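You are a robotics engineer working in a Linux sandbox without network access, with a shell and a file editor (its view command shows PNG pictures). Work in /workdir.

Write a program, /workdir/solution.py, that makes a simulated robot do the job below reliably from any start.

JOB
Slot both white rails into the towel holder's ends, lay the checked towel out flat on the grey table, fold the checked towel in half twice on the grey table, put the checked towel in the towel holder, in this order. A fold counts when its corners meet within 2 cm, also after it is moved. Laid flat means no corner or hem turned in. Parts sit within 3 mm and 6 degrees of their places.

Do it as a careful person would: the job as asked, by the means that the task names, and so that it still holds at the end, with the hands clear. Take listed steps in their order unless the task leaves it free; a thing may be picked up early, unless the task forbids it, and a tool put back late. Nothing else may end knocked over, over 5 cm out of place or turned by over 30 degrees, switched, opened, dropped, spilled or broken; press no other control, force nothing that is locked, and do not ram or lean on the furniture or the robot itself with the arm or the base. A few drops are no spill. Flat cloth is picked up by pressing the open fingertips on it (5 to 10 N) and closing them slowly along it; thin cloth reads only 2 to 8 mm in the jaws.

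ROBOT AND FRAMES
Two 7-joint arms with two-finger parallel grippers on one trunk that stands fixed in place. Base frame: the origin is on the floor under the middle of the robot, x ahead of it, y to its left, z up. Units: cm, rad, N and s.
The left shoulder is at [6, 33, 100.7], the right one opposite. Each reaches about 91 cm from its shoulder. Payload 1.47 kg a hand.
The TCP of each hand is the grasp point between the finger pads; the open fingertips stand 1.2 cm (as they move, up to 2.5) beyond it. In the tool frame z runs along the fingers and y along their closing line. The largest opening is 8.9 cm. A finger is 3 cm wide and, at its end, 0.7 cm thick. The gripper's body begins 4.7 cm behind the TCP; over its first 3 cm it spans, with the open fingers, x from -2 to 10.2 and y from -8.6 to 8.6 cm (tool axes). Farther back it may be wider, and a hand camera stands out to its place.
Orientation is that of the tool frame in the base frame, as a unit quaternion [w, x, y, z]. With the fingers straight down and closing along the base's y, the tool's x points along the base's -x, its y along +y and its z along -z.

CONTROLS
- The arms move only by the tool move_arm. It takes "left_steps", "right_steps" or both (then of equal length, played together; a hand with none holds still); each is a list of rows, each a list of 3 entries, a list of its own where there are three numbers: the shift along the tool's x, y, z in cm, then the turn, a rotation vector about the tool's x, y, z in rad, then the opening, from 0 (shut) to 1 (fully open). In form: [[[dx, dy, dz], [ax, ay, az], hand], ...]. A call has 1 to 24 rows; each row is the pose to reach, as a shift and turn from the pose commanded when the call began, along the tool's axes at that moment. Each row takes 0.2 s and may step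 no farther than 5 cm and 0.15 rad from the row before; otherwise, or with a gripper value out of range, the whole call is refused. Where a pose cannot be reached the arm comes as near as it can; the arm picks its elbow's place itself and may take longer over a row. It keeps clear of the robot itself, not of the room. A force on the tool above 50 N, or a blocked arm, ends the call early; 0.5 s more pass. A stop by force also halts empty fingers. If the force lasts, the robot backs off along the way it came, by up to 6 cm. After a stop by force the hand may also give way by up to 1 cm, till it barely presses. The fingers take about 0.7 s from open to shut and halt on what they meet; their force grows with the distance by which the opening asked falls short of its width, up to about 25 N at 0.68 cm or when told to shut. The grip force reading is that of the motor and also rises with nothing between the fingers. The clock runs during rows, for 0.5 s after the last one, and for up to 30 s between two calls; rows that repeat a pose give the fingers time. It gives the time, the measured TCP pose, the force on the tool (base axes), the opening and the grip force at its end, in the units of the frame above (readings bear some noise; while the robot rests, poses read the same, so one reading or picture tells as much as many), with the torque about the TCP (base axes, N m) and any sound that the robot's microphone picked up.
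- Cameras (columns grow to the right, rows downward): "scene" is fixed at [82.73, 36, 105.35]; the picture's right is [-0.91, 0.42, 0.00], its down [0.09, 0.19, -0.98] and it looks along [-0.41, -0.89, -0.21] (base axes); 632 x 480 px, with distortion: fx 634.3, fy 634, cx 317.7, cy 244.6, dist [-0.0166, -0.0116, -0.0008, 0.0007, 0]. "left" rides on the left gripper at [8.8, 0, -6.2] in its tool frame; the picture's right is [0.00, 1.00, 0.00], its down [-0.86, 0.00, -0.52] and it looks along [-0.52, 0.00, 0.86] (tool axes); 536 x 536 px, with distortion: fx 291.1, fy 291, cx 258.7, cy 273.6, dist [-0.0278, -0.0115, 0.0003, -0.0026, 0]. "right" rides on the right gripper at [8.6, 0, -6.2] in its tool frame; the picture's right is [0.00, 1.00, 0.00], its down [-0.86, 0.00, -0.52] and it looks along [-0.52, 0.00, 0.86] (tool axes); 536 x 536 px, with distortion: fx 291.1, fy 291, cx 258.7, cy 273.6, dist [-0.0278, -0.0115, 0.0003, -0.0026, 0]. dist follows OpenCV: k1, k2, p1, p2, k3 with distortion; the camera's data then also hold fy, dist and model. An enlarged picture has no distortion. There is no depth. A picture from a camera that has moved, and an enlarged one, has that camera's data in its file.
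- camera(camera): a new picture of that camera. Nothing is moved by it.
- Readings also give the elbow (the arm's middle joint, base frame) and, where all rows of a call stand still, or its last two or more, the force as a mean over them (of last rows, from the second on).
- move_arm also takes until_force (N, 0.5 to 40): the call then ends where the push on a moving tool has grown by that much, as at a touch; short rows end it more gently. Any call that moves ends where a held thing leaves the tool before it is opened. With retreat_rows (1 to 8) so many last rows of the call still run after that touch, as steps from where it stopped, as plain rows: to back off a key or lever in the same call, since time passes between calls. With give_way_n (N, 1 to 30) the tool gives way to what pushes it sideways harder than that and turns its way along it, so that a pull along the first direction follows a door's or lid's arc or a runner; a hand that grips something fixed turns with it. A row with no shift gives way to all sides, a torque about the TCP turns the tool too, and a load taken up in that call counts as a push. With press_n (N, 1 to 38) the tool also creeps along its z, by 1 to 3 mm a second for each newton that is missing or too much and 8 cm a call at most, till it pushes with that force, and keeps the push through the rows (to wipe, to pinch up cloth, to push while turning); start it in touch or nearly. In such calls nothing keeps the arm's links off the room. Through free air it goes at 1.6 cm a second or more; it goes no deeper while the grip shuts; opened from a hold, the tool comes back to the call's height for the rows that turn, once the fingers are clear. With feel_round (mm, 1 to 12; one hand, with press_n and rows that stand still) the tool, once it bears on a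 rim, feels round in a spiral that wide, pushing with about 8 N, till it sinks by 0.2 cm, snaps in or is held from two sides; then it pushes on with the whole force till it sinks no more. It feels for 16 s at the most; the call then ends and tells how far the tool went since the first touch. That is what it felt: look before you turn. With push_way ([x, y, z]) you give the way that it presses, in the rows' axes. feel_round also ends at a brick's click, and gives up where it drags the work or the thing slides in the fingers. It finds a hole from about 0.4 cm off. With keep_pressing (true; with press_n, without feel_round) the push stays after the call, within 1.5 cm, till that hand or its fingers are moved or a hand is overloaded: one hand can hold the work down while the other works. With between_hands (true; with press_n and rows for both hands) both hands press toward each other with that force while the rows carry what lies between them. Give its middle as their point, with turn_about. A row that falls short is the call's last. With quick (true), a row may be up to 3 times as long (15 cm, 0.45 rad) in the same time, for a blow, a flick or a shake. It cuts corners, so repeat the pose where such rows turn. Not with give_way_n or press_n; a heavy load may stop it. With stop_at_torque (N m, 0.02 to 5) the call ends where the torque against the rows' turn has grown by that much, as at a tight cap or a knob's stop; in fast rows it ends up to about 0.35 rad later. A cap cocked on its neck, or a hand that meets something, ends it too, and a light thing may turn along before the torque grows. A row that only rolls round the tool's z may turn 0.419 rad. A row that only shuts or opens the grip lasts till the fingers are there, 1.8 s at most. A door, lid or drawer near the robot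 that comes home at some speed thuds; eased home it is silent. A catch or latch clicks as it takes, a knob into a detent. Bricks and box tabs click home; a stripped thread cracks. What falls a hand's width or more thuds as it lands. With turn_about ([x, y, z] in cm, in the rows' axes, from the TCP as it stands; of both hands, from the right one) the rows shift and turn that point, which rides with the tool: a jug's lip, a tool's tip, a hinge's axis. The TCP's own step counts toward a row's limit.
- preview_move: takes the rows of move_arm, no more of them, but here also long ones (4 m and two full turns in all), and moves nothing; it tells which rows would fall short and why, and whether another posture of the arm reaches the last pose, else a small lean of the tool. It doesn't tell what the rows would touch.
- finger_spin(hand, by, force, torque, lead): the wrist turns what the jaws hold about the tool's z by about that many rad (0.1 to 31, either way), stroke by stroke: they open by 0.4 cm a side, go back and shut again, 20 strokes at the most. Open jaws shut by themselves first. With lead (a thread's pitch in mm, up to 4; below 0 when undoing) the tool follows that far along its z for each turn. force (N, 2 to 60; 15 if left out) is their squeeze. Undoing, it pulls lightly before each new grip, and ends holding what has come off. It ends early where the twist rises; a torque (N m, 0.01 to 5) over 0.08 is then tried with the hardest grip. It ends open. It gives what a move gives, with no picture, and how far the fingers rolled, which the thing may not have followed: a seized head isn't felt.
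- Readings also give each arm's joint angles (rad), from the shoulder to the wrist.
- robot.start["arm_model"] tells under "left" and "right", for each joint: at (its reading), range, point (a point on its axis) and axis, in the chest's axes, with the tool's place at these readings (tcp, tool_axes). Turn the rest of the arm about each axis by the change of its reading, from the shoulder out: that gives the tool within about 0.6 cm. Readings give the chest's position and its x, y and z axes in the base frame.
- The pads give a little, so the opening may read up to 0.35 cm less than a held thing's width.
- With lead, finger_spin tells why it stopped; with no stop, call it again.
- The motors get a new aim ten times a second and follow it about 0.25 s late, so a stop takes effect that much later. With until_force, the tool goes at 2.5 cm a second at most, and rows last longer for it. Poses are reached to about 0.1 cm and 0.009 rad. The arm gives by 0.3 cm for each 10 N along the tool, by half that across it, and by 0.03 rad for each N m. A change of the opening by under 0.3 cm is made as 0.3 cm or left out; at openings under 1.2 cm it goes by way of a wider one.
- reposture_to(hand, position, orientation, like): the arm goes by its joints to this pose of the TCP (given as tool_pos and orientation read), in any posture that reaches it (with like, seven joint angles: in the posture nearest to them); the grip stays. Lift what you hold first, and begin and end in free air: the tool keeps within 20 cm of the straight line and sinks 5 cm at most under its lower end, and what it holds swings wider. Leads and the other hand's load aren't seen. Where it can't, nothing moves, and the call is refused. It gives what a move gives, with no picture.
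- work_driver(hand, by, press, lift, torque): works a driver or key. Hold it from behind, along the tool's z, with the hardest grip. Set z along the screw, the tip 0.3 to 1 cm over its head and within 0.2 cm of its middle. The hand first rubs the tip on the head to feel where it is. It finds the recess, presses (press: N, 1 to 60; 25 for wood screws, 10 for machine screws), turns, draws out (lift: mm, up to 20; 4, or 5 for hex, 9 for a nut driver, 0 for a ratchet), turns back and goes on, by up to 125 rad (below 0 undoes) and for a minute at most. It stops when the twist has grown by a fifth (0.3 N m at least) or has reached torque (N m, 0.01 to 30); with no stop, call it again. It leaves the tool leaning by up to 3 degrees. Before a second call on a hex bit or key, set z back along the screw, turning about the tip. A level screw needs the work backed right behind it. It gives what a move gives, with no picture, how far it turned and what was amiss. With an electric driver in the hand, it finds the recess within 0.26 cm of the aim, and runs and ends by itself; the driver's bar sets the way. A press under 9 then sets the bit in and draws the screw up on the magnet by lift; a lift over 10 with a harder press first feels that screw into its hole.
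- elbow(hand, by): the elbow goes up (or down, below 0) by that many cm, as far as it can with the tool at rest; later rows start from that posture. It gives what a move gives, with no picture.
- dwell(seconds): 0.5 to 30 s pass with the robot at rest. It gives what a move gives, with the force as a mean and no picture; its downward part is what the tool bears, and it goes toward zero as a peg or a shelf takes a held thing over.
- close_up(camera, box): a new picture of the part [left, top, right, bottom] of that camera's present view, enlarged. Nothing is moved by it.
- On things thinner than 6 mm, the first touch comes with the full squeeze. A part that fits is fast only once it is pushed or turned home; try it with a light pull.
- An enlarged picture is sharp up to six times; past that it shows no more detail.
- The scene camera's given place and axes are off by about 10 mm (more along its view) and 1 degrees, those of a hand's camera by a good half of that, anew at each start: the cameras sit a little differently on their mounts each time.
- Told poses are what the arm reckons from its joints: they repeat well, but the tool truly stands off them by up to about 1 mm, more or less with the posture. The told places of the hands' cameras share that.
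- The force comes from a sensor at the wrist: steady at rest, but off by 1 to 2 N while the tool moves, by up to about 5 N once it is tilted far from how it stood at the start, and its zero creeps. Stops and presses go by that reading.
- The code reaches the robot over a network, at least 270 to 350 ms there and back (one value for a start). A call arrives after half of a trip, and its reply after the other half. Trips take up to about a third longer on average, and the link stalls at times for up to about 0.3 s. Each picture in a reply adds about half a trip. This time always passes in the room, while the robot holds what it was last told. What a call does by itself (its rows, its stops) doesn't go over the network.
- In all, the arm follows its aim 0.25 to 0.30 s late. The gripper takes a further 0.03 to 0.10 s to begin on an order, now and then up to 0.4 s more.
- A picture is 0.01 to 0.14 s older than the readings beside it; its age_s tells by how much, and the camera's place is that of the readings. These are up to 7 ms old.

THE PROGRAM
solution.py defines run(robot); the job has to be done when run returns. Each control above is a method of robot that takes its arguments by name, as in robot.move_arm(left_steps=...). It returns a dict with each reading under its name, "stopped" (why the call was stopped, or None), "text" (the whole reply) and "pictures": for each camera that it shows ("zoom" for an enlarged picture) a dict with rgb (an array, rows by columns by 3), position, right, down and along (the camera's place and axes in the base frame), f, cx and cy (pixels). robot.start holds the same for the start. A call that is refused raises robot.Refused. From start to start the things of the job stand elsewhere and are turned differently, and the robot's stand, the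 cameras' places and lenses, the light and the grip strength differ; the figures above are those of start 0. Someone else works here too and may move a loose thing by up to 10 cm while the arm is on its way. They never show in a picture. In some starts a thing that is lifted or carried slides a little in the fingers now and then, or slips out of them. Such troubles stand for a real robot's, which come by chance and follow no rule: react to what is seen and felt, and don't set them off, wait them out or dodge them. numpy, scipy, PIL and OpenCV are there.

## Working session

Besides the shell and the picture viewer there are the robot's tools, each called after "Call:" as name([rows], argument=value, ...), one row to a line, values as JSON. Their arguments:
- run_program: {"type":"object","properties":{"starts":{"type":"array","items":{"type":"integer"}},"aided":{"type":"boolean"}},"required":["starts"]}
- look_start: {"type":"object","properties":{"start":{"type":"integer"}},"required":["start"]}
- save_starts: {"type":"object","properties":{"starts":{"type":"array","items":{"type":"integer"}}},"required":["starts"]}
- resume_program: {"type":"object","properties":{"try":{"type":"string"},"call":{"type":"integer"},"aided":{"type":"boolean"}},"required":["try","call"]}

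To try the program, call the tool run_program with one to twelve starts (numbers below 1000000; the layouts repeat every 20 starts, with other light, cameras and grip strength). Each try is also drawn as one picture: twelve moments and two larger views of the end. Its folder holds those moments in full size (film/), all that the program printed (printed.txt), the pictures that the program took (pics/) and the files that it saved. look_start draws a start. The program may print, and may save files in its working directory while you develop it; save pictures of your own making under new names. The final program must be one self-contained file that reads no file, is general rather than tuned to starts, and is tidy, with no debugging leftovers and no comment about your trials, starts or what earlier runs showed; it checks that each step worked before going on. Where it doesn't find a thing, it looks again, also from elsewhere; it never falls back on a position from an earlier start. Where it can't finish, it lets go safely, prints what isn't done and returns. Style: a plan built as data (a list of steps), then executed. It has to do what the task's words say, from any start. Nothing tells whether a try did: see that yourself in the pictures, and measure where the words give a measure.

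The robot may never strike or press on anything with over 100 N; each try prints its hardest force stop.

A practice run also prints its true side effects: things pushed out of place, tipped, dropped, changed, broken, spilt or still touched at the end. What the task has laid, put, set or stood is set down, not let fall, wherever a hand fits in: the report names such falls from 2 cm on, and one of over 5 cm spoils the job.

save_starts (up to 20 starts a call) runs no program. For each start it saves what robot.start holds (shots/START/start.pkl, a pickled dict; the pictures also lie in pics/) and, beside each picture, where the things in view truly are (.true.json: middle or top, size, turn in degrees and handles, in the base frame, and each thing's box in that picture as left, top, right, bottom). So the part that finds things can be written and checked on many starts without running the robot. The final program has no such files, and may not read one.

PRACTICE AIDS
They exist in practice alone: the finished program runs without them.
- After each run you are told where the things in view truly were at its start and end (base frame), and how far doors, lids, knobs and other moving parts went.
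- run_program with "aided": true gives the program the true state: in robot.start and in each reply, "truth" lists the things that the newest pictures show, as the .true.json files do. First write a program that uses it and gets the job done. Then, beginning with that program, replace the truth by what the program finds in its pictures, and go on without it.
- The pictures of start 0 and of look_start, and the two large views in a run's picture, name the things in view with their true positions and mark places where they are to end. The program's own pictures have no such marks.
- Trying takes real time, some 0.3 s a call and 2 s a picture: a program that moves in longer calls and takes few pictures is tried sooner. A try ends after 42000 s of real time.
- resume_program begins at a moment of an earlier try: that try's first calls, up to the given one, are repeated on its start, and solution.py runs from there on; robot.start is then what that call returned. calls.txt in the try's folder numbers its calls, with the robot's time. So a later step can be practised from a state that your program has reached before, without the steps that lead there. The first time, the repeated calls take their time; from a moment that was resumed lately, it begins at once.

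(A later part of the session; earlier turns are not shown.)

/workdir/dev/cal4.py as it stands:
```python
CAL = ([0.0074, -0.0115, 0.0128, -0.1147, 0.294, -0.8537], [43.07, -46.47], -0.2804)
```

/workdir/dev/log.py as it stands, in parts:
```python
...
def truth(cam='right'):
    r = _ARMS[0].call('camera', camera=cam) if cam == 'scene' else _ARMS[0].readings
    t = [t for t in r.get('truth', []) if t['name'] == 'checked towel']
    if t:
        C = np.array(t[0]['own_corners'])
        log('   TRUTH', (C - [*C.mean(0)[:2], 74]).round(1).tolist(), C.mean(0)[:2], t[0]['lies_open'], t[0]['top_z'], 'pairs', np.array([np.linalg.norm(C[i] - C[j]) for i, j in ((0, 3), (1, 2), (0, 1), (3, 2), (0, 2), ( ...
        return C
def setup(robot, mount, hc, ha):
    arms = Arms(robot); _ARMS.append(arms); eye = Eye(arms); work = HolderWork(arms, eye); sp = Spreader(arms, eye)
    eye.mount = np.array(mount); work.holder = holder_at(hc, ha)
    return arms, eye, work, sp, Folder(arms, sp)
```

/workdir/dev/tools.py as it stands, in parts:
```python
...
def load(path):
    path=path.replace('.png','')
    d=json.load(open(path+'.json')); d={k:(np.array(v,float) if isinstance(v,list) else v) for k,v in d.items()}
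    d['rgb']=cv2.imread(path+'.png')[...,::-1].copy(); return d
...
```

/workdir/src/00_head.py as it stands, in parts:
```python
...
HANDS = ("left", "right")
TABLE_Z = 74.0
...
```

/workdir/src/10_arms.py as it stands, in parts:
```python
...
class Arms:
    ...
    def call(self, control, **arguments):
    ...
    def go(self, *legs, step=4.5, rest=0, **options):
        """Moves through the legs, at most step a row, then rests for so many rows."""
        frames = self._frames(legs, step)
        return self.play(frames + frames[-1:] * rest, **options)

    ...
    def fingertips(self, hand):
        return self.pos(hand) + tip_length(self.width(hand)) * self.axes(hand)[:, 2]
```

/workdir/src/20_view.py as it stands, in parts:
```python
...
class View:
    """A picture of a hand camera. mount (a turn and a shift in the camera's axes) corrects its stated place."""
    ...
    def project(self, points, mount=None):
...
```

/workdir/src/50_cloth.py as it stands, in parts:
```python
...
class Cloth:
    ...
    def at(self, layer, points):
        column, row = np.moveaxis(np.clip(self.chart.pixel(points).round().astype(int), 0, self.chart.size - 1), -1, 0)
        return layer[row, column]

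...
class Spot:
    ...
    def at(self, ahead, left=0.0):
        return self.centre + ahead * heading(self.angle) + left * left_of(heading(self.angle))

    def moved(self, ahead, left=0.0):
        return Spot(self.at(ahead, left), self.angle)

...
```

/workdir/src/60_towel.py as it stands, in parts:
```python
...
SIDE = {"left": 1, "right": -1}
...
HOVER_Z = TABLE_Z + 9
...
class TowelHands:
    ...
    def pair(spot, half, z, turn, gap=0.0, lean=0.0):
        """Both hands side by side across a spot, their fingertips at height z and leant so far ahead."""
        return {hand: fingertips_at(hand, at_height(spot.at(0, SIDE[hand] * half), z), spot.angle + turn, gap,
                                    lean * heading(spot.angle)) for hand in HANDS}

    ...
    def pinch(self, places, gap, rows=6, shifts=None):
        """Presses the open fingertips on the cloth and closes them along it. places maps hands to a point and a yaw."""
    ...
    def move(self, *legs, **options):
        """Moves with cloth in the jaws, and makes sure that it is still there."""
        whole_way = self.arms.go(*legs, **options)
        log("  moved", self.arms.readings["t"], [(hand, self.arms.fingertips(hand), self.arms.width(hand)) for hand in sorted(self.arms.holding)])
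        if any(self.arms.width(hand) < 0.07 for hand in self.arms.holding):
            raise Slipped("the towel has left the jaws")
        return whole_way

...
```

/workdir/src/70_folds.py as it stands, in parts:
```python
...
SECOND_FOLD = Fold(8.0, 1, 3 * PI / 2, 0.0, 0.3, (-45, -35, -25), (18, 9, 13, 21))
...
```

```bash
cd /workdir; cat src/70_folds.py dev/log.py dev/f1.py dev/cal4.py dev/u1.py dev/r1.py dev/build.sh dev/show.sh dev/kit.py dev/t11.py dev/mont.py
```

```text
# ---------------------------------------------------------------- folding and stowing the towel

@dataclass
class Fold:
    """How a fold is made: the hands pinch the crease at both ends, lift it and lay it down toward the robot.

    turn is the hands' yaw against the way ahead, and bias moves the crease toward the flap that ends on top.
    """
    gap: float
    rows: int
    turn: float
    bias: float
    least_hold: float
    landing_angles: tuple
    hand_reach: tuple
    lean: float = 0.6
    end_height: float = 1.0
    inset: float = 1.8


FIRST_FOLD = Fold(5.0, 5, PI / 2, 0.4, 0.1, (40, 45, 50), (22, 21, 18, 20))
SECOND_FOLD = Fold(8.0, 1, 3 * PI / 2, 0.0, 0.3, (-45, -35, -25), (18, 9, 13, 21))
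SCOOP = {"depth": 5.5, "outside": 1.5, "tilt": 0.06, "side": 1, "lean": 0.0, "end_height": 2.5}


class Folder(TowelHands):
    """Folds the flat towel twice and carries it to the holder."""

    def __init__(self, arms, spreader):
        super().__init__(arms)
        self.spreader = spreader
        self.corners = self.landing = None

    def crease(self):
        """The line that halves the towel's long sides, as a spot, with half its length and the flaps' length."""
        ends = (self.corners[[0, 2]] + self.corners[[1, 3]]) / 2
        flap = np.linalg.norm(self.corners[[0, 2]] - self.corners[[1, 3]], axis=1).mean() / 2
        return Spot(ends.mean(0), nearest_turn(angle_of(ends[1] - ends[0]) - PI / 2, 0)), np.linalg.norm(ends[1] - ends[0]) / 2, flap

    def fold(self, fold):
        arms = self.arms
        crease, half, flap = self.crease()
        self.landing = self.spreader.table.find_spot(
            np.radians(fold.landing_angles), (flap / 2 + 1, flap / 2 + 4, half, half), fold.hand_reach,
            ((flap / 2, half), (flap / 2, -half)))
        crease, half, drop = crease.moved(fold.bias), half - fold.inset, flap - fold.gap / 2
        arms.go(self.pair(crease, half + 4, HOVER_Z + 12, fold.turn, fold.gap))
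        self.pinch({hand: (crease.at(0, SIDE[hand] * half), crease.angle + fold.turn) for hand in HANDS}, fold.gap, fold.rows)
        truth('scene')

        def at(spot, height, lean=0.0):
            return self.pair(spot, half, TABLE_Z + height, fold.turn, 0.0, lean)

        self.move(at(crease, drop + 6), step=2.5)
        if min(arms.width(hand) for hand in HANDS) < fold.least_hold:
            raise Trouble("a pinch has lost a layer of the towel")
        end = self.landing.moved(-drop / 2)
        start = end.moved(drop + 9)
        way = [Spot(crease.centre + share * (start.centre - crease.centre), crease.angle + share * (start.angle - crease.angle))
               for share in np.linspace(0, 1, 5)[1:]]
        self.move(*[at(spot, drop + 6) for spot in way], step=2, rest=3)
        truth('scene')
        self.move(at(end.moved(drop + 7), drop + 2), at(end.moved(drop - 3), drop - 3, fold.lean / 3),
                  at(end.moved(3), fold.end_height + 2, fold.lean), at(end, fold.end_height, fold.lean), step=2)
        truth('scene')
        self.withdraw(HANDS)
        self.spreader.where = self.landing.centre

    def withdraw(self, hands, gap=1.6):
        """Opens the jaws a little and draws the fingers back off the cloth."""
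        arms = self.arms
        arms.holding.clear()
        arms.go({hand: arms.shifted(hand, 0, gap) for hand in hands})
        arms.go({hand: arms.shifted(hand, -6 * arms.axes(hand)[:, 2]) for hand in hands}, step=1)
        self.raise_hands(hands)

    def check(self, length, width, z):
        cloth = self.spreader.observe(36, z)
        self.corners, stray = cloth.quadrangle()
        sides = np.linalg.norm(self.corners - np.roll(self.corners, -1, 0), axis=1)
        log("folded", sides, stray, self.corners)
        truth()

    def fold_once(self):
        self.fold(FIRST_FOLD)
        self.check(TOWEL_WIDTH, TOWEL_LENGTH / 2, TABLE_Z + 0.4)

    def fold_again(self):
        self.fold(SECOND_FOLD)
        self.check(TOWEL_LENGTH / 2, TOWEL_WIDTH / 2, TABLE_Z + 0.8)

    def scoop(self, edge):
        """Gathers all layers at an edge into the right hand: one finger pins them, the other comes in from outside."""
        arms, gap = self.arms, SCOOP["depth"] + SCOOP["outside"]
        inward = heading(edge.angle)
        yaw, point = closing_yaw("right", edge.centre, inward), edge.at(SCOOP["depth"] - gap / 2)
        for z, step in ((HOVER_Z, 4.5), (TABLE_Z + 0.7, 1.2)):
            arms.go({"right": fingertips_at("right", at_height(point, z), yaw, gap, SCOOP["tilt"] * inward)}, step=step, rest=1)
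        pos, axes = arms.pos("right"), arms.axes("right")
        arms.play([{"right": (pos, axes, gap)}] * 4, press_n=PRESS)
        pos, axes = arms.pos("right"), arms.axes("right")
        arms.play([{"right": (pos + at_height(inward * (gap - max(now, 0.8)) / 2, tip_length(now) - tip_length(gap)), axes, now)}
                   for now in [*np.linspace(gap, 1.4, 11)[1:], 0.0]], press_n=PRESS)
        log("scoop", arms.fingertips("right"), arms.width("right"))
        if arms.width("right") < 0.6:
            raise Trouble("the jaws did not catch all layers of the folded towel")
        arms.holding.add("right")
        return yaw - edge.angle

    def stow(self, holder):
        arms = self.arms
        ends = sorted((self.corners[[1, 3]] + self.corners[[2, 0]]) / 2, key=lambda end: -SCOOP["side"] * self.landing.locate(end)[1])
        edge, length = Spot(ends[0], angle_of(ends[1] - ends[0])), np.linalg.norm(ends[1] - ends[0])
        turn = self.scoop(edge)
        truth('scene')
        drop = length - SCOOP["depth"]

        def at(spot, z, lean=0.0):
            return {"right": fingertips_at("right", at_height(spot.centre, z), spot.angle + turn, 0.0, lean * heading(spot.angle))}

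        self.move(at(edge.moved(SCOOP["depth"] + 4), TABLE_Z + 9), at(edge.moved(length - 2), RIM_Z + drop + 4), step=2)
        truth('scene')
        angle = nearest_turn(holder.angle + turn, easy_yaw("right", holder.centre)) - turn
        end = Spot(holder.centre[:2], angle).moved(SCOOP["depth"] - length / 2)
        self.move(at(end.moved(drop + 8), RIM_Z + drop + 4), step=2.5, rest=3)
        truth('scene')
        self.move(at(end.moved(drop + 7), RIM_Z + drop - 1), at(end.moved(drop - 4), FLOOR_Z + drop - 2, SCOOP["lean"] / 3),
                  at(end.moved(3), FLOOR_Z + SCOOP["end_height"] + 2, SCOOP["lean"]), at(end, FLOOR_Z + SCOOP["end_height"], SCOOP["lean"]), step=2)
        truth('scene')
        self.withdraw(["right"], 2.5)


import pickle
LOG = open('log.txt', 'w')
np.set_printoptions(precision=2, suppress=True, linewidth=250, legacy='1.25')
def _r(a): return round(a, 2) if isinstance(a, float) else [_r(b) for b in a] if isinstance(a, (list, tuple)) else a
def log(*a): print(*map(_r, a), file=LOG, flush=True)
_N = [0]
def _plain(o):
    if isinstance(o, (list, tuple)): return [_plain(b) for b in o]
    if isinstance(o, (View, Body)): return dict(o.__dict__, _class=type(o).__name__)
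    return o
def dump(name, o):
    _N[0] += 1; pickle.dump(_plain(o), open(f'dump_{_N[0]:02d}_{name}.pkl', 'wb'))
_ARMS = []
def truth(cam='right'):
    r = _ARMS[0].call('camera', camera=cam) if cam == 'scene' else _ARMS[0].readings
    t = [t for t in r.get('truth', []) if t['name'] == 'checked towel']
    if t:
        C = np.array(t[0]['own_corners'])
        log('   TRUTH', (C - [*C.mean(0)[:2], 74]).round(1).tolist(), C.mean(0)[:2], t[0]['lies_open'], t[0]['top_z'], 'pairs', np.array([np.linalg.norm(C[i] - C[j]) for i, j in ((0, 3), (1, 2), (0, 1), (3, 2), (0, 2), (1, 3))]).round(1))
        return C
def setup(robot, mount, hc, ha):
    arms = Arms(robot); _ARMS.append(arms); eye = Eye(arms); work = HolderWork(arms, eye); sp = Spreader(arms, eye)
    eye.mount = np.array(mount); work.holder = holder_at(hc, ha)
    return arms, eye, work, sp, Folder(arms, sp)
def run(robot):
    arms, eye, work, sp, fo = setup(robot, *CAL)
    sp.survey(work.holder)
    fo.corners = sp.lay_flat()
    fo.fold_once(); log('CALLS fold1 done', arms.readings['t']); fo.fold_again(); log('fold2 done', arms.readings['t'])
    fo.stow(work.holder); eye.look(work.holder.centre, 34); truth()
CAL = ([0.0074, -0.0115, 0.0128, -0.1147, 0.294, -0.8537], [43.07, -46.47], -0.2804)
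def run(robot):
    arms = Arms(robot); _ARMS.append(arms); eye = Eye(arms); work = HolderWork(arms, eye); sp = Spreader(arms, eye)
    arms.go({'left': PARKED['left'], 'right': eye.aim_at([50, -48, 74], 55, PI / 2)})
    work.calibrate(); sp.survey(work.holder)
    pickle.dump((eye.mount, work.holder.centre, work.holder.angle), open('cal.pkl', 'wb'))
    for k in range(2):
        try:
            sp.hang_by_corner(); truth('scene'); sp.stretch_diagonal(); truth('scene'); sp.lay_roughly(); sp.lay_flat()
            log('FLAT', arms.readings['t']); break
        except Trouble as t:
            log('TROUBLE', repr(t), arms.readings['t'])
            sp.put_down()
def run(robot):
    arms = Arms(robot); eye = Eye(arms); work = HolderWork(arms, eye)
    arms.go({'left': PARKED['left'], 'right': eye.aim_at([50, -48, 74], 55, PI / 2)})
    for k in range(7):
        try:
            if not eye.mount.any():
                work.calibrate()
                if robot.start['t'] > 1: work.filled = [1, -1]
            work.inspect()
            if len(work.filled) == 2: break
            work.slot_rail()
        except Trouble as t:
            log('TROUBLE', repr(t), arms.readings['t'], arms.width('right'))
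    log('END', work.filled, len(work.loose), arms.readings['t'])
#!/bin/bash
# build.sh [dev files appended] | final
cd /workdir
if [ "$1" == final ]; then cat src/*.py | grep -v -E '^\s*(log|dump|truth)\(' > solution.py; else cat src/*.py dev/log.py $@ > solution.py; fi
python3 -c "import ast;ast.parse(open('solution.py').read())"; date
#!/bin/bash
# show.sh rundir [exclude-regex]
grep -v -E "spotted|guess|${2:-zzzz}" /workdir/runs/$1/log.txt | sed 's/array//g; s/[][()]//g; s/,//g' | tr -s ' ' | cut -c1-200
import os, sys, glob, json, pickle, importlib.util, types, time
sys.path.insert(0, '/workdir/dev')
import numpy as np, cv2
from tools import load
from mont import mont
from lay import things
S = types.ModuleType('S'); sys.modules['S'] = S
exec(compile(''.join(open(f).read() for f in sorted(glob.glob('/workdir/src/*.py'))), 'src', 'exec'), S.__dict__)
def sdir(s): return f'/workdir/runs/023_start{s}' if s < 9 else f'/workdir/runs/024_start{s}'
def views(d, mount=None, cam='right'):
    mount = np.zeros(6) if mount is None else mount
    return [S.View(load(f), mount) for f in sorted(glob.glob(d + f'/pics/*_{cam}.png')) if '/000_' not in f]
np.set_printoptions(precision=2, suppress=True, linewidth=170)
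def _r(a): return round(float(a), 2) if isinstance(a, float) else [_r(b) for b in a] if isinstance(a, (list, tuple)) else a
S.log = lambda *a: print(*map(_r, a)); S.dump = lambda *a: None
def undump(f):
    def un(o):
        if isinstance(o, list): return [un(b) for b in o]
        if isinstance(o, dict) and '_class' in o:
            x = object.__new__(getattr(S, o.pop('_class'))); x.__dict__.update(o); return x
        return o
    return un(pickle.load(open(f, 'rb')))
from kit import *
def draw(c,half=18,sc=1):
    ch=c.chart; t=c.tones; g=np.exp(t[...,2])*170; im=np.stack([g/np.exp(t[...,1]),g,g*np.exp(t[...,0])],-1).clip(0,255).astype(np.uint8).copy()
    P=lambda p:tuple(np.int32(ch.pixel(p)).tolist())
    cv2.polylines(im,[np.int32(ch.pixel(c.outline))],True,(255,0,0),1)
    for k in c.corners():
        col=(0,0,255) if k.flaw<1.2 else (255,0,255) if k.flaw<2.2 else (60,60,60)
        for e in k.edges: cv2.line(im,P(k.tip),P(k.tip+3*e),col,1)
        cv2.putText(im,'%.1f'%k.flaw,P(k.tip-2*k.inward),0,.45,col,1)
    for a,b in c.hems(): cv2.line(im,P(a.tip),P(b.tip),(0,255,0),1)
    x,y=P(c.centre); h=int(half/ch.cell); im=cv2.copyMakeBorder(im,h,h,h,h,0)
    return im[y:y+2*h,x:x+2*h].copy()
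if __name__=='__main__':
  ims=[];tb=[]
  for s in list(range(12))+list(range(13,20)):
    v=views(sdir(s))[-1]; T=things(s); t=time.time(); c=S.Cloth(v,(50,-10)); ks=c.corners()
    true=np.array(T['checked towel']['own_corners'][2][:2])
    H=T['towel holder']; tab=S.Table([v],c.centre,S.holder_at(H['centre'],np.radians(H['yaw']+90)))
    print(s,[round(k.flaw,1) for k in ks[:3]],ks[0].tip-true,'edge',tab.edge-(T['grey table_top']['top'][0]-39),round(time.time()-t,1))
    ims.append(draw(c))
    im=np.stack([np.clip(tab._to_anything*25,0,255),np.clip(tab._to_anything*25,0,255),np.clip(tab._to_tall*25,0,255)],-1).astype(np.uint8); tb.append(im)
  mont(ims[:5]+tb,'/workdir/tmp/m.png',8,230)
import sys, cv2, numpy as np, os
def mont(files, out, cols=3, h=536, label=True):
    ims=[]
    for f in files:
        im = cv2.imread(f) if isinstance(f,str) else f
        s=h/im.shape[0]; im=cv2.resize(im,None,fx=s,fy=s,interpolation=cv2.INTER_AREA if s<1 else cv2.INTER_CUBIC)
        if label and isinstance(f,str): cv2.putText(im,os.path.basename(f)[:-4],(4,16),0,0.5,(0,0,255),1,cv2.LINE_AA)
        ims.append(im)
    W=max(i.shape[1] for i in ims)
    ims=[cv2.copyMakeBorder(i[:h],0,h-min(h,i.shape[0]),0,W-i.shape[1],0) for i in ims]
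    cols=min(cols,len(ims))
    while len(ims)%cols: ims.append(ims[0]*0)
    cv2.imwrite(out,np.vstack([np.hstack(ims[r:r+cols]) for r in range(0,len(ims),cols)]))
if __name__=='__main__':
    mont(sys.argv[4:], sys.argv[1], int(sys.argv[2]), int(sys.argv[3]))
```

```bash
cd /workdir; bash dev/show.sh 035_start4; ls runs/035_start4 runs/035_start4/pics; tail -60 runs/035_start4/calls.txt | cut -c1-150
```

```text
spot 49. -0.47 0.0 6.5 4.47
cloth 48.17 0.01 1545.87 0.2 0.5 1.1 1.6 2
 TRUTH 23.4 -16.2 0.1 23.8 15.2 0.1 -23.2 17.2 0.1 -23.9 -16.3 0.1 48.55 -0.12 0.98 75.3 pairs 47.3 46.9 31.4 33.5 57.3 57.2
flat? 46.89 33.71 47.19 31.63 0.59 1.0 72.21 15.43
 25.36 17.28
 24.46 -16.42
 71.64 -16.2 
spot 49. -8.47 40.0 6.8 11.93
pinch 'left' 49.33 14.43 74.11 0.24 7.4 0.01 -0. 'right' 48.59 -14.5 74.16 0.24 5.8 0. -0.
 TRUTH 21.5 -17.2 0.1 21.9 16.0 0.1 -21.2 17.3 0.1 -22.1 -16.2 0.1 48.82 -0.15 0.92 75.9 pairs 43.6 43.1 33.2 33.6 54.9 54.6
 moved 225.0 'left' 49.02 14.66 100.68 0.24 'right' 48.55 -14.59 100.67 0.24
 moved 229.4 'left' 54.68 15.13 101. 0.24 'right' 73.34 -7.15 101.06 0.24
 TRUTH 10.8 -12.6 5.2 -9.9 12.7 4.9 -11.4 12.5 5.1 10.3 -12.7 4.9 64.05 3.58 0.08 102.7 pairs 0.6 1.5 32.7 33.3 33.5 32.5
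 moved 235.4 'left' 31.52 -4.09 75.02 0.24 'right' 50.39 -26.35 74.85 0.24
 TRUTH 11.1 -12.7 0.3 -10.7 12.7 0.1 -11.2 12.6 0.1 10.8 -12.6 0.1 57.7 -1.1 0.5 76.3 pairs 0.4 0.5 33.5 33.5 33.7 33.2
cloth 48.87 -8.49 782.9 0.2 0.4 0.6 0.6 2
folded 32.96 23.37 33.25 23.5 0.53 68.59 -13.41
 47.08 11.56
 29.11 -3.38
 50.71 -28.66
 TRUTH 11.1 -12.7 0.3 -10.7 12.7 0.1 -11.2 12.6 0.1 10.8 -12.6 0.1 57.7 -1.1 0.51 74.9 pairs 0.4 0.5 33.5 33.5 33.7 33.2
CALLS fold1 done 249.7
spot 49. 7.53 -35.0 12.42 3.2
pinch 'left' 56.63 -2.22 74.34 0.44 6.0 0. -0. 'right' 41.47 -14.73 74.2 0.36 9.1 0.01 0. 
 TRUTH 9.0 -10.1 0.3 -8.5 10.0 0.1 -9.2 10.2 0.1 8.8 -10.1 0.1 57.73 -0.9 0.41 77.6 pairs 0.3 0.7 26.7 27.1 27.3 26.5
 moved 267.1 'left' 56.3 -1.95 91.96 0.44 'right' 41.27 -14.96 92.16 0.36
 moved 270.2 'left' 67.27 6.77 92.59 0.44 'right' 55.84 -9.35 92.54 0.36
 TRUTH 0.9 0.2 5.5 -0.2 0.3 5.3 -1.3 -0.6 3.3 0.5 -0.1 5.4 67.57 8.15 0.06 95.8 pairs 0.5 2.5 1.1 2.8 3.2 0.8
 moved 275.0 'left' 49.59 19.24 75.1 0.44 'right' 38.19 2.97 74.95 0.36
 TRUTH 0.2 0.7 0.6 -0.6 0.7 0.2 0.5 -1.9 0.1 -0.1 0.4 0.5 61.6 12.57 0.26 77.5 pairs 0.4 2.8 0.9 2.4 2.7 0.7
cloth 48.24 8.34 409.11 0.4 0.7 0.7 1.8 0
folded 23.46 16.47 23.62 18.03 1.73 48.53 22.91
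 34.27 4.29
 47.04 -6.11
 62.61 11.66
 TRUTH 0.2 0.7 0.6 -0.6 0.7 0.3 0.4 -1.9 0.1 -0.1 0.4 0.5 61.38 12.07 0.27 76.9 pairs 0.4 2.8 0.9 2.4 2.7 0.6
fold2 done 288.8
scoop 52.37 13.41 74.33 1.16
 TRUTH -0.3 0.0 5.1 -0.8 1.8 1.9 1.2 -1.7 3.2 -0.2 -0.2 4.6 59.38 11.78 0.24 79.4 pairs 0.5 4.2 3.7 2.5 3. 3.4
 moved 304.4 'right' 41.77 0.61 100.5 0.48
 TRUTH 0.1 -0.5 30.0 -1.2 1.3 27.4 1.5 -0.7 27.4 -0.4 -0.1 29.8 48.6 0.3 0.06 105.4 pairs 0.7 3.4 3.4 3.1 3. 2.9
 moved 310.1 'right' 24.08 -41.07 101.05 0.48
 TRUTH -0.4 -0.2 30.6 0.8 1.6 27.8 -0.2 -1.6 28.0 -0.3 0.2 30.4 26.48 -47.35 0.06 106.0 pairs 0.5 3.5 3.6 3.1 3. 3.2
 moved 315.5 'right' 49.14 -48.12 77.28 0.44
 TRUTH -0.8 -0.3 7.8 1.8 1.7 3.3 -0.8 -1.7 5.5 -0.2 0.4 7.6 50.3 -54.98 0.22 82.2 pairs 0.9 4.8 5.6 3. 2.7 4.9
 TRUTH 0.5 -0.0 3.3 0.2 0.9 2.7 -1.3 -1.0 2.3 0.7 0.2 3.1 52.05 -56.17 0.25 79.1 pairs 0.3 2.5 1.1 2.5 2.3 0.9
runs/035_start4:
calls.txt
dump_01_cloth.pkl
dump_02_cloth.pkl
dump_03_cloth.pkl
dump_04_cloth.pkl
film
film.png
log.txt
pics
printed.txt
solution.py

runs/035_start4/pics:
093_right.json
093_right.png
095_right.json
095_right.png
097_right.json
097_right.png
101_right.json
101_right.png
107_scene.json
107_scene.png
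110_scene.json
110_scene.png
112_scene.json
112_scene.png
118_right.json
118_right.png
121_right.json
121_right.png
127_scene.json
127_scene.png
130_scene.json
130_scene.png
132_scene.json
132_scene.png
138_right.json
138_right.png
144_scene.json
144_scene.png
146_scene.json
146_scene.png
148_scene.json
148_scene.png
150_scene.json
150_scene.png
155_right.json
155_right.png
67 196.7 s move_arm
68 200.2 s move_arm
69 200.5 s camera
70 202.8 s move_arm
71 203.1 s camera
72 205.4 s move_arm
73 205.7 s camera
74 207.4 s move_arm
75 209.1 s move_arm
76 209.4 s camera
77 213.2 s move_arm
78 214.8 s move_arm
79 217.3 s move_arm
80 221.4 s move_arm
81 221.7 s camera
82 225.0 s move_arm
83 229.4 s move_arm
84 229.8 s camera
85 235.4 s move_arm
86 235.7 s camera
87 237.2 s move_arm
88 239.2 s move_arm
89 240.9 s move_arm
90 244.8 s move_arm
91 247.6 s move_arm
92 247.9 s camera
93 249.7 s move_arm
94 250.0 s camera
95 254.7 s move_arm
96 256.4 s move_arm
97 259.0 s move_arm
98 263.3 s move_arm
99 263.6 s camera
100 267.1 s move_arm
101 270.2 s move_arm
102 270.6 s camera
103 275.0 s move_arm
104 275.3 s camera
105 277.0 s move_arm
106 279.3 s move_arm
107 280.9 s move_arm
108 283.7 s move_arm
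109 288.8 s move_arm
110 289.1 s camera
111 291.9 s move_arm
112 294.4 s move_arm
113 296.0 s move_arm
114 299.7 s move_arm
115 300.0 s camera
116 304.4 s move_arm
117 304.7 s camera
118 310.1 s move_arm
119 310.5 s camera
120 315.5 s move_arm
121 315.8 s camera
122 317.3 s move_arm
123 319.4 s move_arm
124 320.6 s move_arm
125 322.3 s move_arm
126 322.6 s camera
```

```bash
cd /workdir; python3 - <<'E'
import json,glob
f=sorted(glob.glob('shots/4/*/*.true.json')+glob.glob('shots/4/*.true.json'))
print(f)
for t in json.load(open(f[-1])): print(t)
E
```

```text
['shots/4/pics/000_left.true.json', 'shots/4/pics/000_right.true.json', 'shots/4/pics/000_scene.true.json']
time_s
things
```

```bash
cd /workdir; python3 - <<'E'
import json,glob
f=sorted(glob.glob('shots/4/*/*.true.json')+glob.glob('shots/4/*.true.json'))
for t in json.load(open(f[-1]))['things']: print(t)
E
cat runs/035_start4/printed.txt | tail -30; python3 dev/mont.py tmp/m.png 3 480 runs/035_start4/pics/{121_right,127_scene,130_scene,132_scene,138_right,155_right}.png
```

```text
{'name': 'towel holder', 'centre': [43.1, -46.6, 76.5], 'size': [23.0, 34.0, 5.0], 'yaw': 74.0, 'tilt': 0, 'foot_top_z': [74.0, 79.0], 'box': [145, 254, 385, 348]}
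{'name': 'white rail', 'centre': [42.1, -50.1, 76.9], 'size': [21.2, 1.4, 4.2], 'yaw': 164.0, 'tilt': 0, 'foot_top_z': [74.8, 79.0], 'box': [188, 268, 319, 305]}
{'name': 'white rail', 'centre': [44.1, -43.1, 76.9], 'size': [21.2, 1.4, 4.2], 'yaw': 164.0, 'tilt': 0, 'foot_top_z': [74.8, 79.0], 'box': [190, 279, 330, 307]}
{'name': 'checked towel', 'centre': [46.0, -5.1, 76.3], 'corners': [[42.2, 2.9, 74.5], [35.1, -11.4, 74.3], [56.9, -8.4, 78.8], [59.2, 3.3, 74.1]], 'top_z': 80.1, 'own_corners': [[36.2, -6.8, 74.1], [42.9, -14.6, 74.9], [59.2, 3.3, 74.1], [40.2, -8.6, 78.7]], 'lies_open': 0.18, 'box': [291, 346, 491, 491]}
{'name': 'grey table', 'top': [58.5, -18.0, 74.0], 'size': [139.0, 78.0], 'yaw': 90.0}
{'name': 'towel holder', 'top': [43.1, -46.6, 74.8], 'size': [21.0, 29.0], 'yaw': 74.0}
{'name': 'teal t-shirt', 'centre': [60.6, -76.8, 77.6], 'corners': [[51.0, -84.3, 74.8], [63.3, -85.8, 75.7], [72.2, -71.5, 75.0], [55.2, -70.7, 80.2]], 'top_z': 84.8, 'own_corners': [[62.0, -85.0, 74.6], [60.2, -78.1, 74.5], [71.0, -72.1, 74.5], [53.2, -82.5, 74.5]], 'lies_open': 0.19, 'neck': [63.1, -69.0, 75.0], 'box': [69, 223, 144, 252]}
```

View /workdir/tmp/m.png

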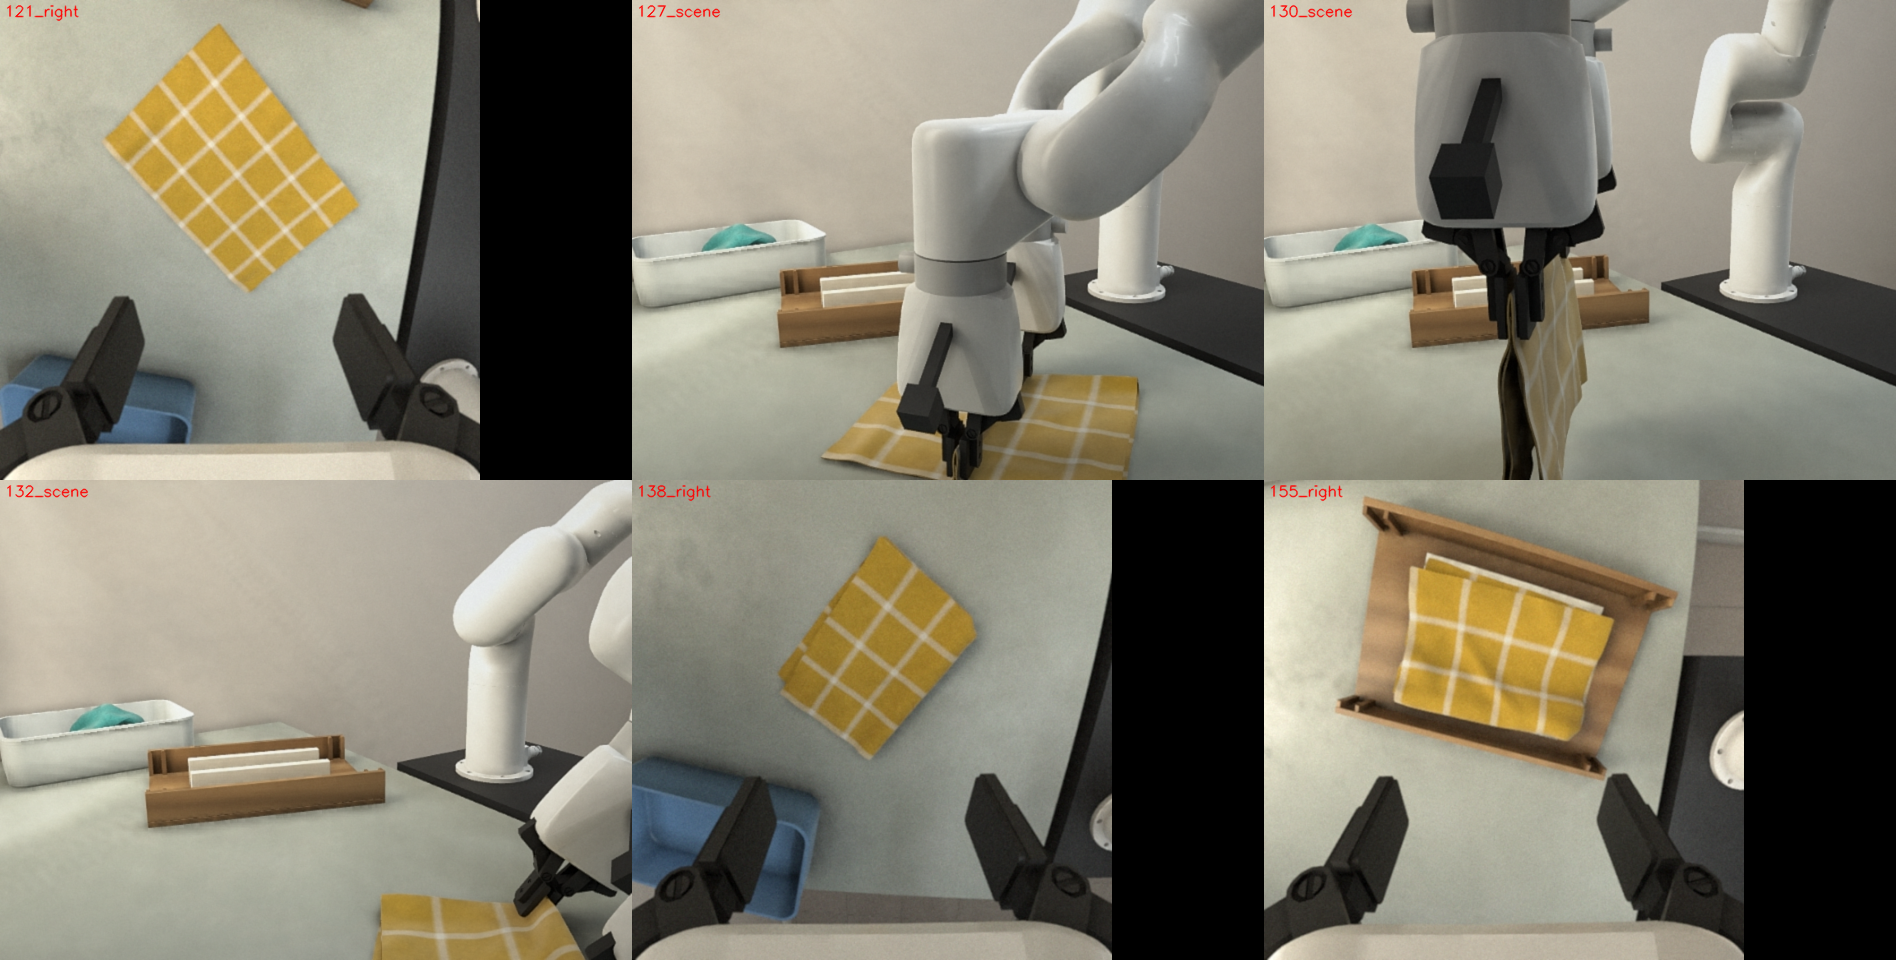

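```bash
cd /workdir; cat > dev/g1.py <<'E'
def zoom(arms, scene=True):
    arms.call('close_up', camera='left', box=[168, 330, 348, 510])
    if scene:
        pic = arms.call('camera', camera='scene')['pictures']['scene']
        u, v = View(pic, np.zeros(6)).project(arms.fingertips('left')[None])[0]
        v = min(v, 430)
        arms.call('close_up', camera='scene', box=[int(u - 60), int(v - 55), int(u + 60), int(v + 45)])
    truth('scene')
def run(robot):
    arms, eye, work, sp, fo = setup(robot, *CAL)
    fo.corners = np.array([[68.59, -13.41], [47.08, 11.56], [29.11, -3.38], [50.71, -28.66]])
    fold = replace(SECOND_FOLD, **VAR)
    crease, half, flap = fo.crease()
    crease, half, drop = crease.moved(fold.bias), half - fold.inset, flap - fold.gap / 2
    arms.go(fo.pair(crease, half + 4, HOVER_Z + 12, fold.turn, fold.gap))
    fo.pinch({hand: (crease.at(0, SIDE[hand] * half), crease.angle + fold.turn) for hand in HANDS}, fold.gap, fold.rows)
    zoom(arms)
    fo.move(fo.pair(crease, half, TABLE_Z + 4, fold.turn), step=2.5)
    zoom(arms)
    fo.move(fo.pair(crease, half, TABLE_Z + drop + 6, fold.turn), step=2.5, rest=2)
    zoom(arms)
E
echo "VAR = {}" > dev/var.py; bash dev/build.sh dev/cal4.py dev/var.py dev/g1.py
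```

```text
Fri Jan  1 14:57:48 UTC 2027
```

Call:
resume_program(try="035_start4", call=94, aided=true)

```text
start 4: the program ran to its end; ended at 275 s after 18 calls; force stops 0; side effects: glass towel is still touched; picture: runs/036_start4/film.png
truly, at the start (base frame, cm): towel holder middle [43.1, -46.6, 76.5], turned 74.0 degrees; white rail middle [42.1, -50.1, 76.9], turned 164.0 degrees; white rail middle [44.1, -43.1, 76.9], turned 164.0 degrees; checked towel middle [46.0, -5.1, 76.3], its own corners [[36.2, -6.8, 74.1], [42.9, -14.6, 74.9], [59.2, 3.3, 74.1], [40.2, -8.6, 78.7]], 18% lying open; grey table top [58.5, -18.0, 74.0], turned 90.0 degrees; towel holder top [43.1, -46.6, 74.8], turned 74.0 degrees; teal t-shirt middle [60.6, -76.8, 77.6], its own corners (two of the hem, then the upper outer ends) [[62.0, -85.0, 74.6], [60.2, -78.1, 74.5], [71.0, -72.1, 74.5], [53.2, -82.5, 74.5]], the middle of its top edge [63.1, -69.0, 75.0], 19% lying open
truly, at the end (base frame, cm): towel holder middle [43.1, -46.6, 76.5], turned 74.0 degrees; white rail middle [42.1, -50.1, 76.9], turned 164.0 degrees; white rail middle [44.1, -43.1, 76.9], turned 164.0 degrees; checked towel middle [49.2, -8.4, 86.9], its own corners [[58.3, -1.4, 79.3], [57.2, -0.6, 79.6], [57.8, -1.3, 78.9], [57.9, -1.6, 79.2]], 7% lying open; grey table top [58.5, -18.0, 74.0], turned 90.0 degrees; towel holder top [43.1, -46.6, 74.8], turned 74.0 degrees
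```

```bash
cd /workdir; bash dev/show.sh 036_start4; ls runs/036_start4/pics/*.png; python3 dev/mont.py tmp/m.png 3 450 $(ls runs/036_start4/pics/*zoom*.png | awk 'NR%2==1') $(ls runs/036_start4/pics/*zoom*.png | awk 'NR%2==0')
```

```text
pinch 'left' 56.64 -2.2 74.27 0.44 7.2 0.01 -0.01 'right' 41.57 -14.6 74.6 0.68 10.2 -0. 0.01
 TRUTH 8.7 -10.0 0.3 -8.3 9.9 0.1 -8.7 10.0 0.1 8.4 -9.9 0.1 58.23 -0.8 0.41 77.6 pairs 0.4 0.4 26.2 26.2 26.5 25.9
 moved 268.5 'left' 56.21 -2.01 77.42 0.44 'right' 41.11 -15.06 77.49 0.36
 TRUTH 8.2 -9.4 0.3 -7.8 9.2 0.1 -8.2 9.4 0.1 7.9 -9.2 0.1 57.42 -1.05 0.38 80.6 pairs 0.4 0.4 24.5 24.6 24.9 24.3
 moved 273.2 'left' 56.55 -2.06 92.53 0.44 'right' 41.36 -14.92 92.53 0.36
 TRUTH 0.4 -0.1 5.3 -0.5 0.5 5.6 -0.1 0.1 4.9 0.0 -0.3 5.2 57.85 -1.35 0.07 95.7 pairs 0.5 0.9 1.1 0.5 0.7 1. 
runs/036_start4/pics/124_right.png
runs/036_start4/pics/130_zoom.png
runs/036_start4/pics/131_scene.png
runs/036_start4/pics/132_zoom.png
runs/036_start4/pics/133_scene.png
runs/036_start4/pics/135_zoom.png
runs/036_start4/pics/136_scene.png
runs/036_start4/pics/137_zoom.png
runs/036_start4/pics/138_scene.png
runs/036_start4/pics/140_zoom.png
runs/036_start4/pics/141_scene.png
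runs/036_start4/pics/142_zoom.png
runs/036_start4/pics/143_scene.png
```

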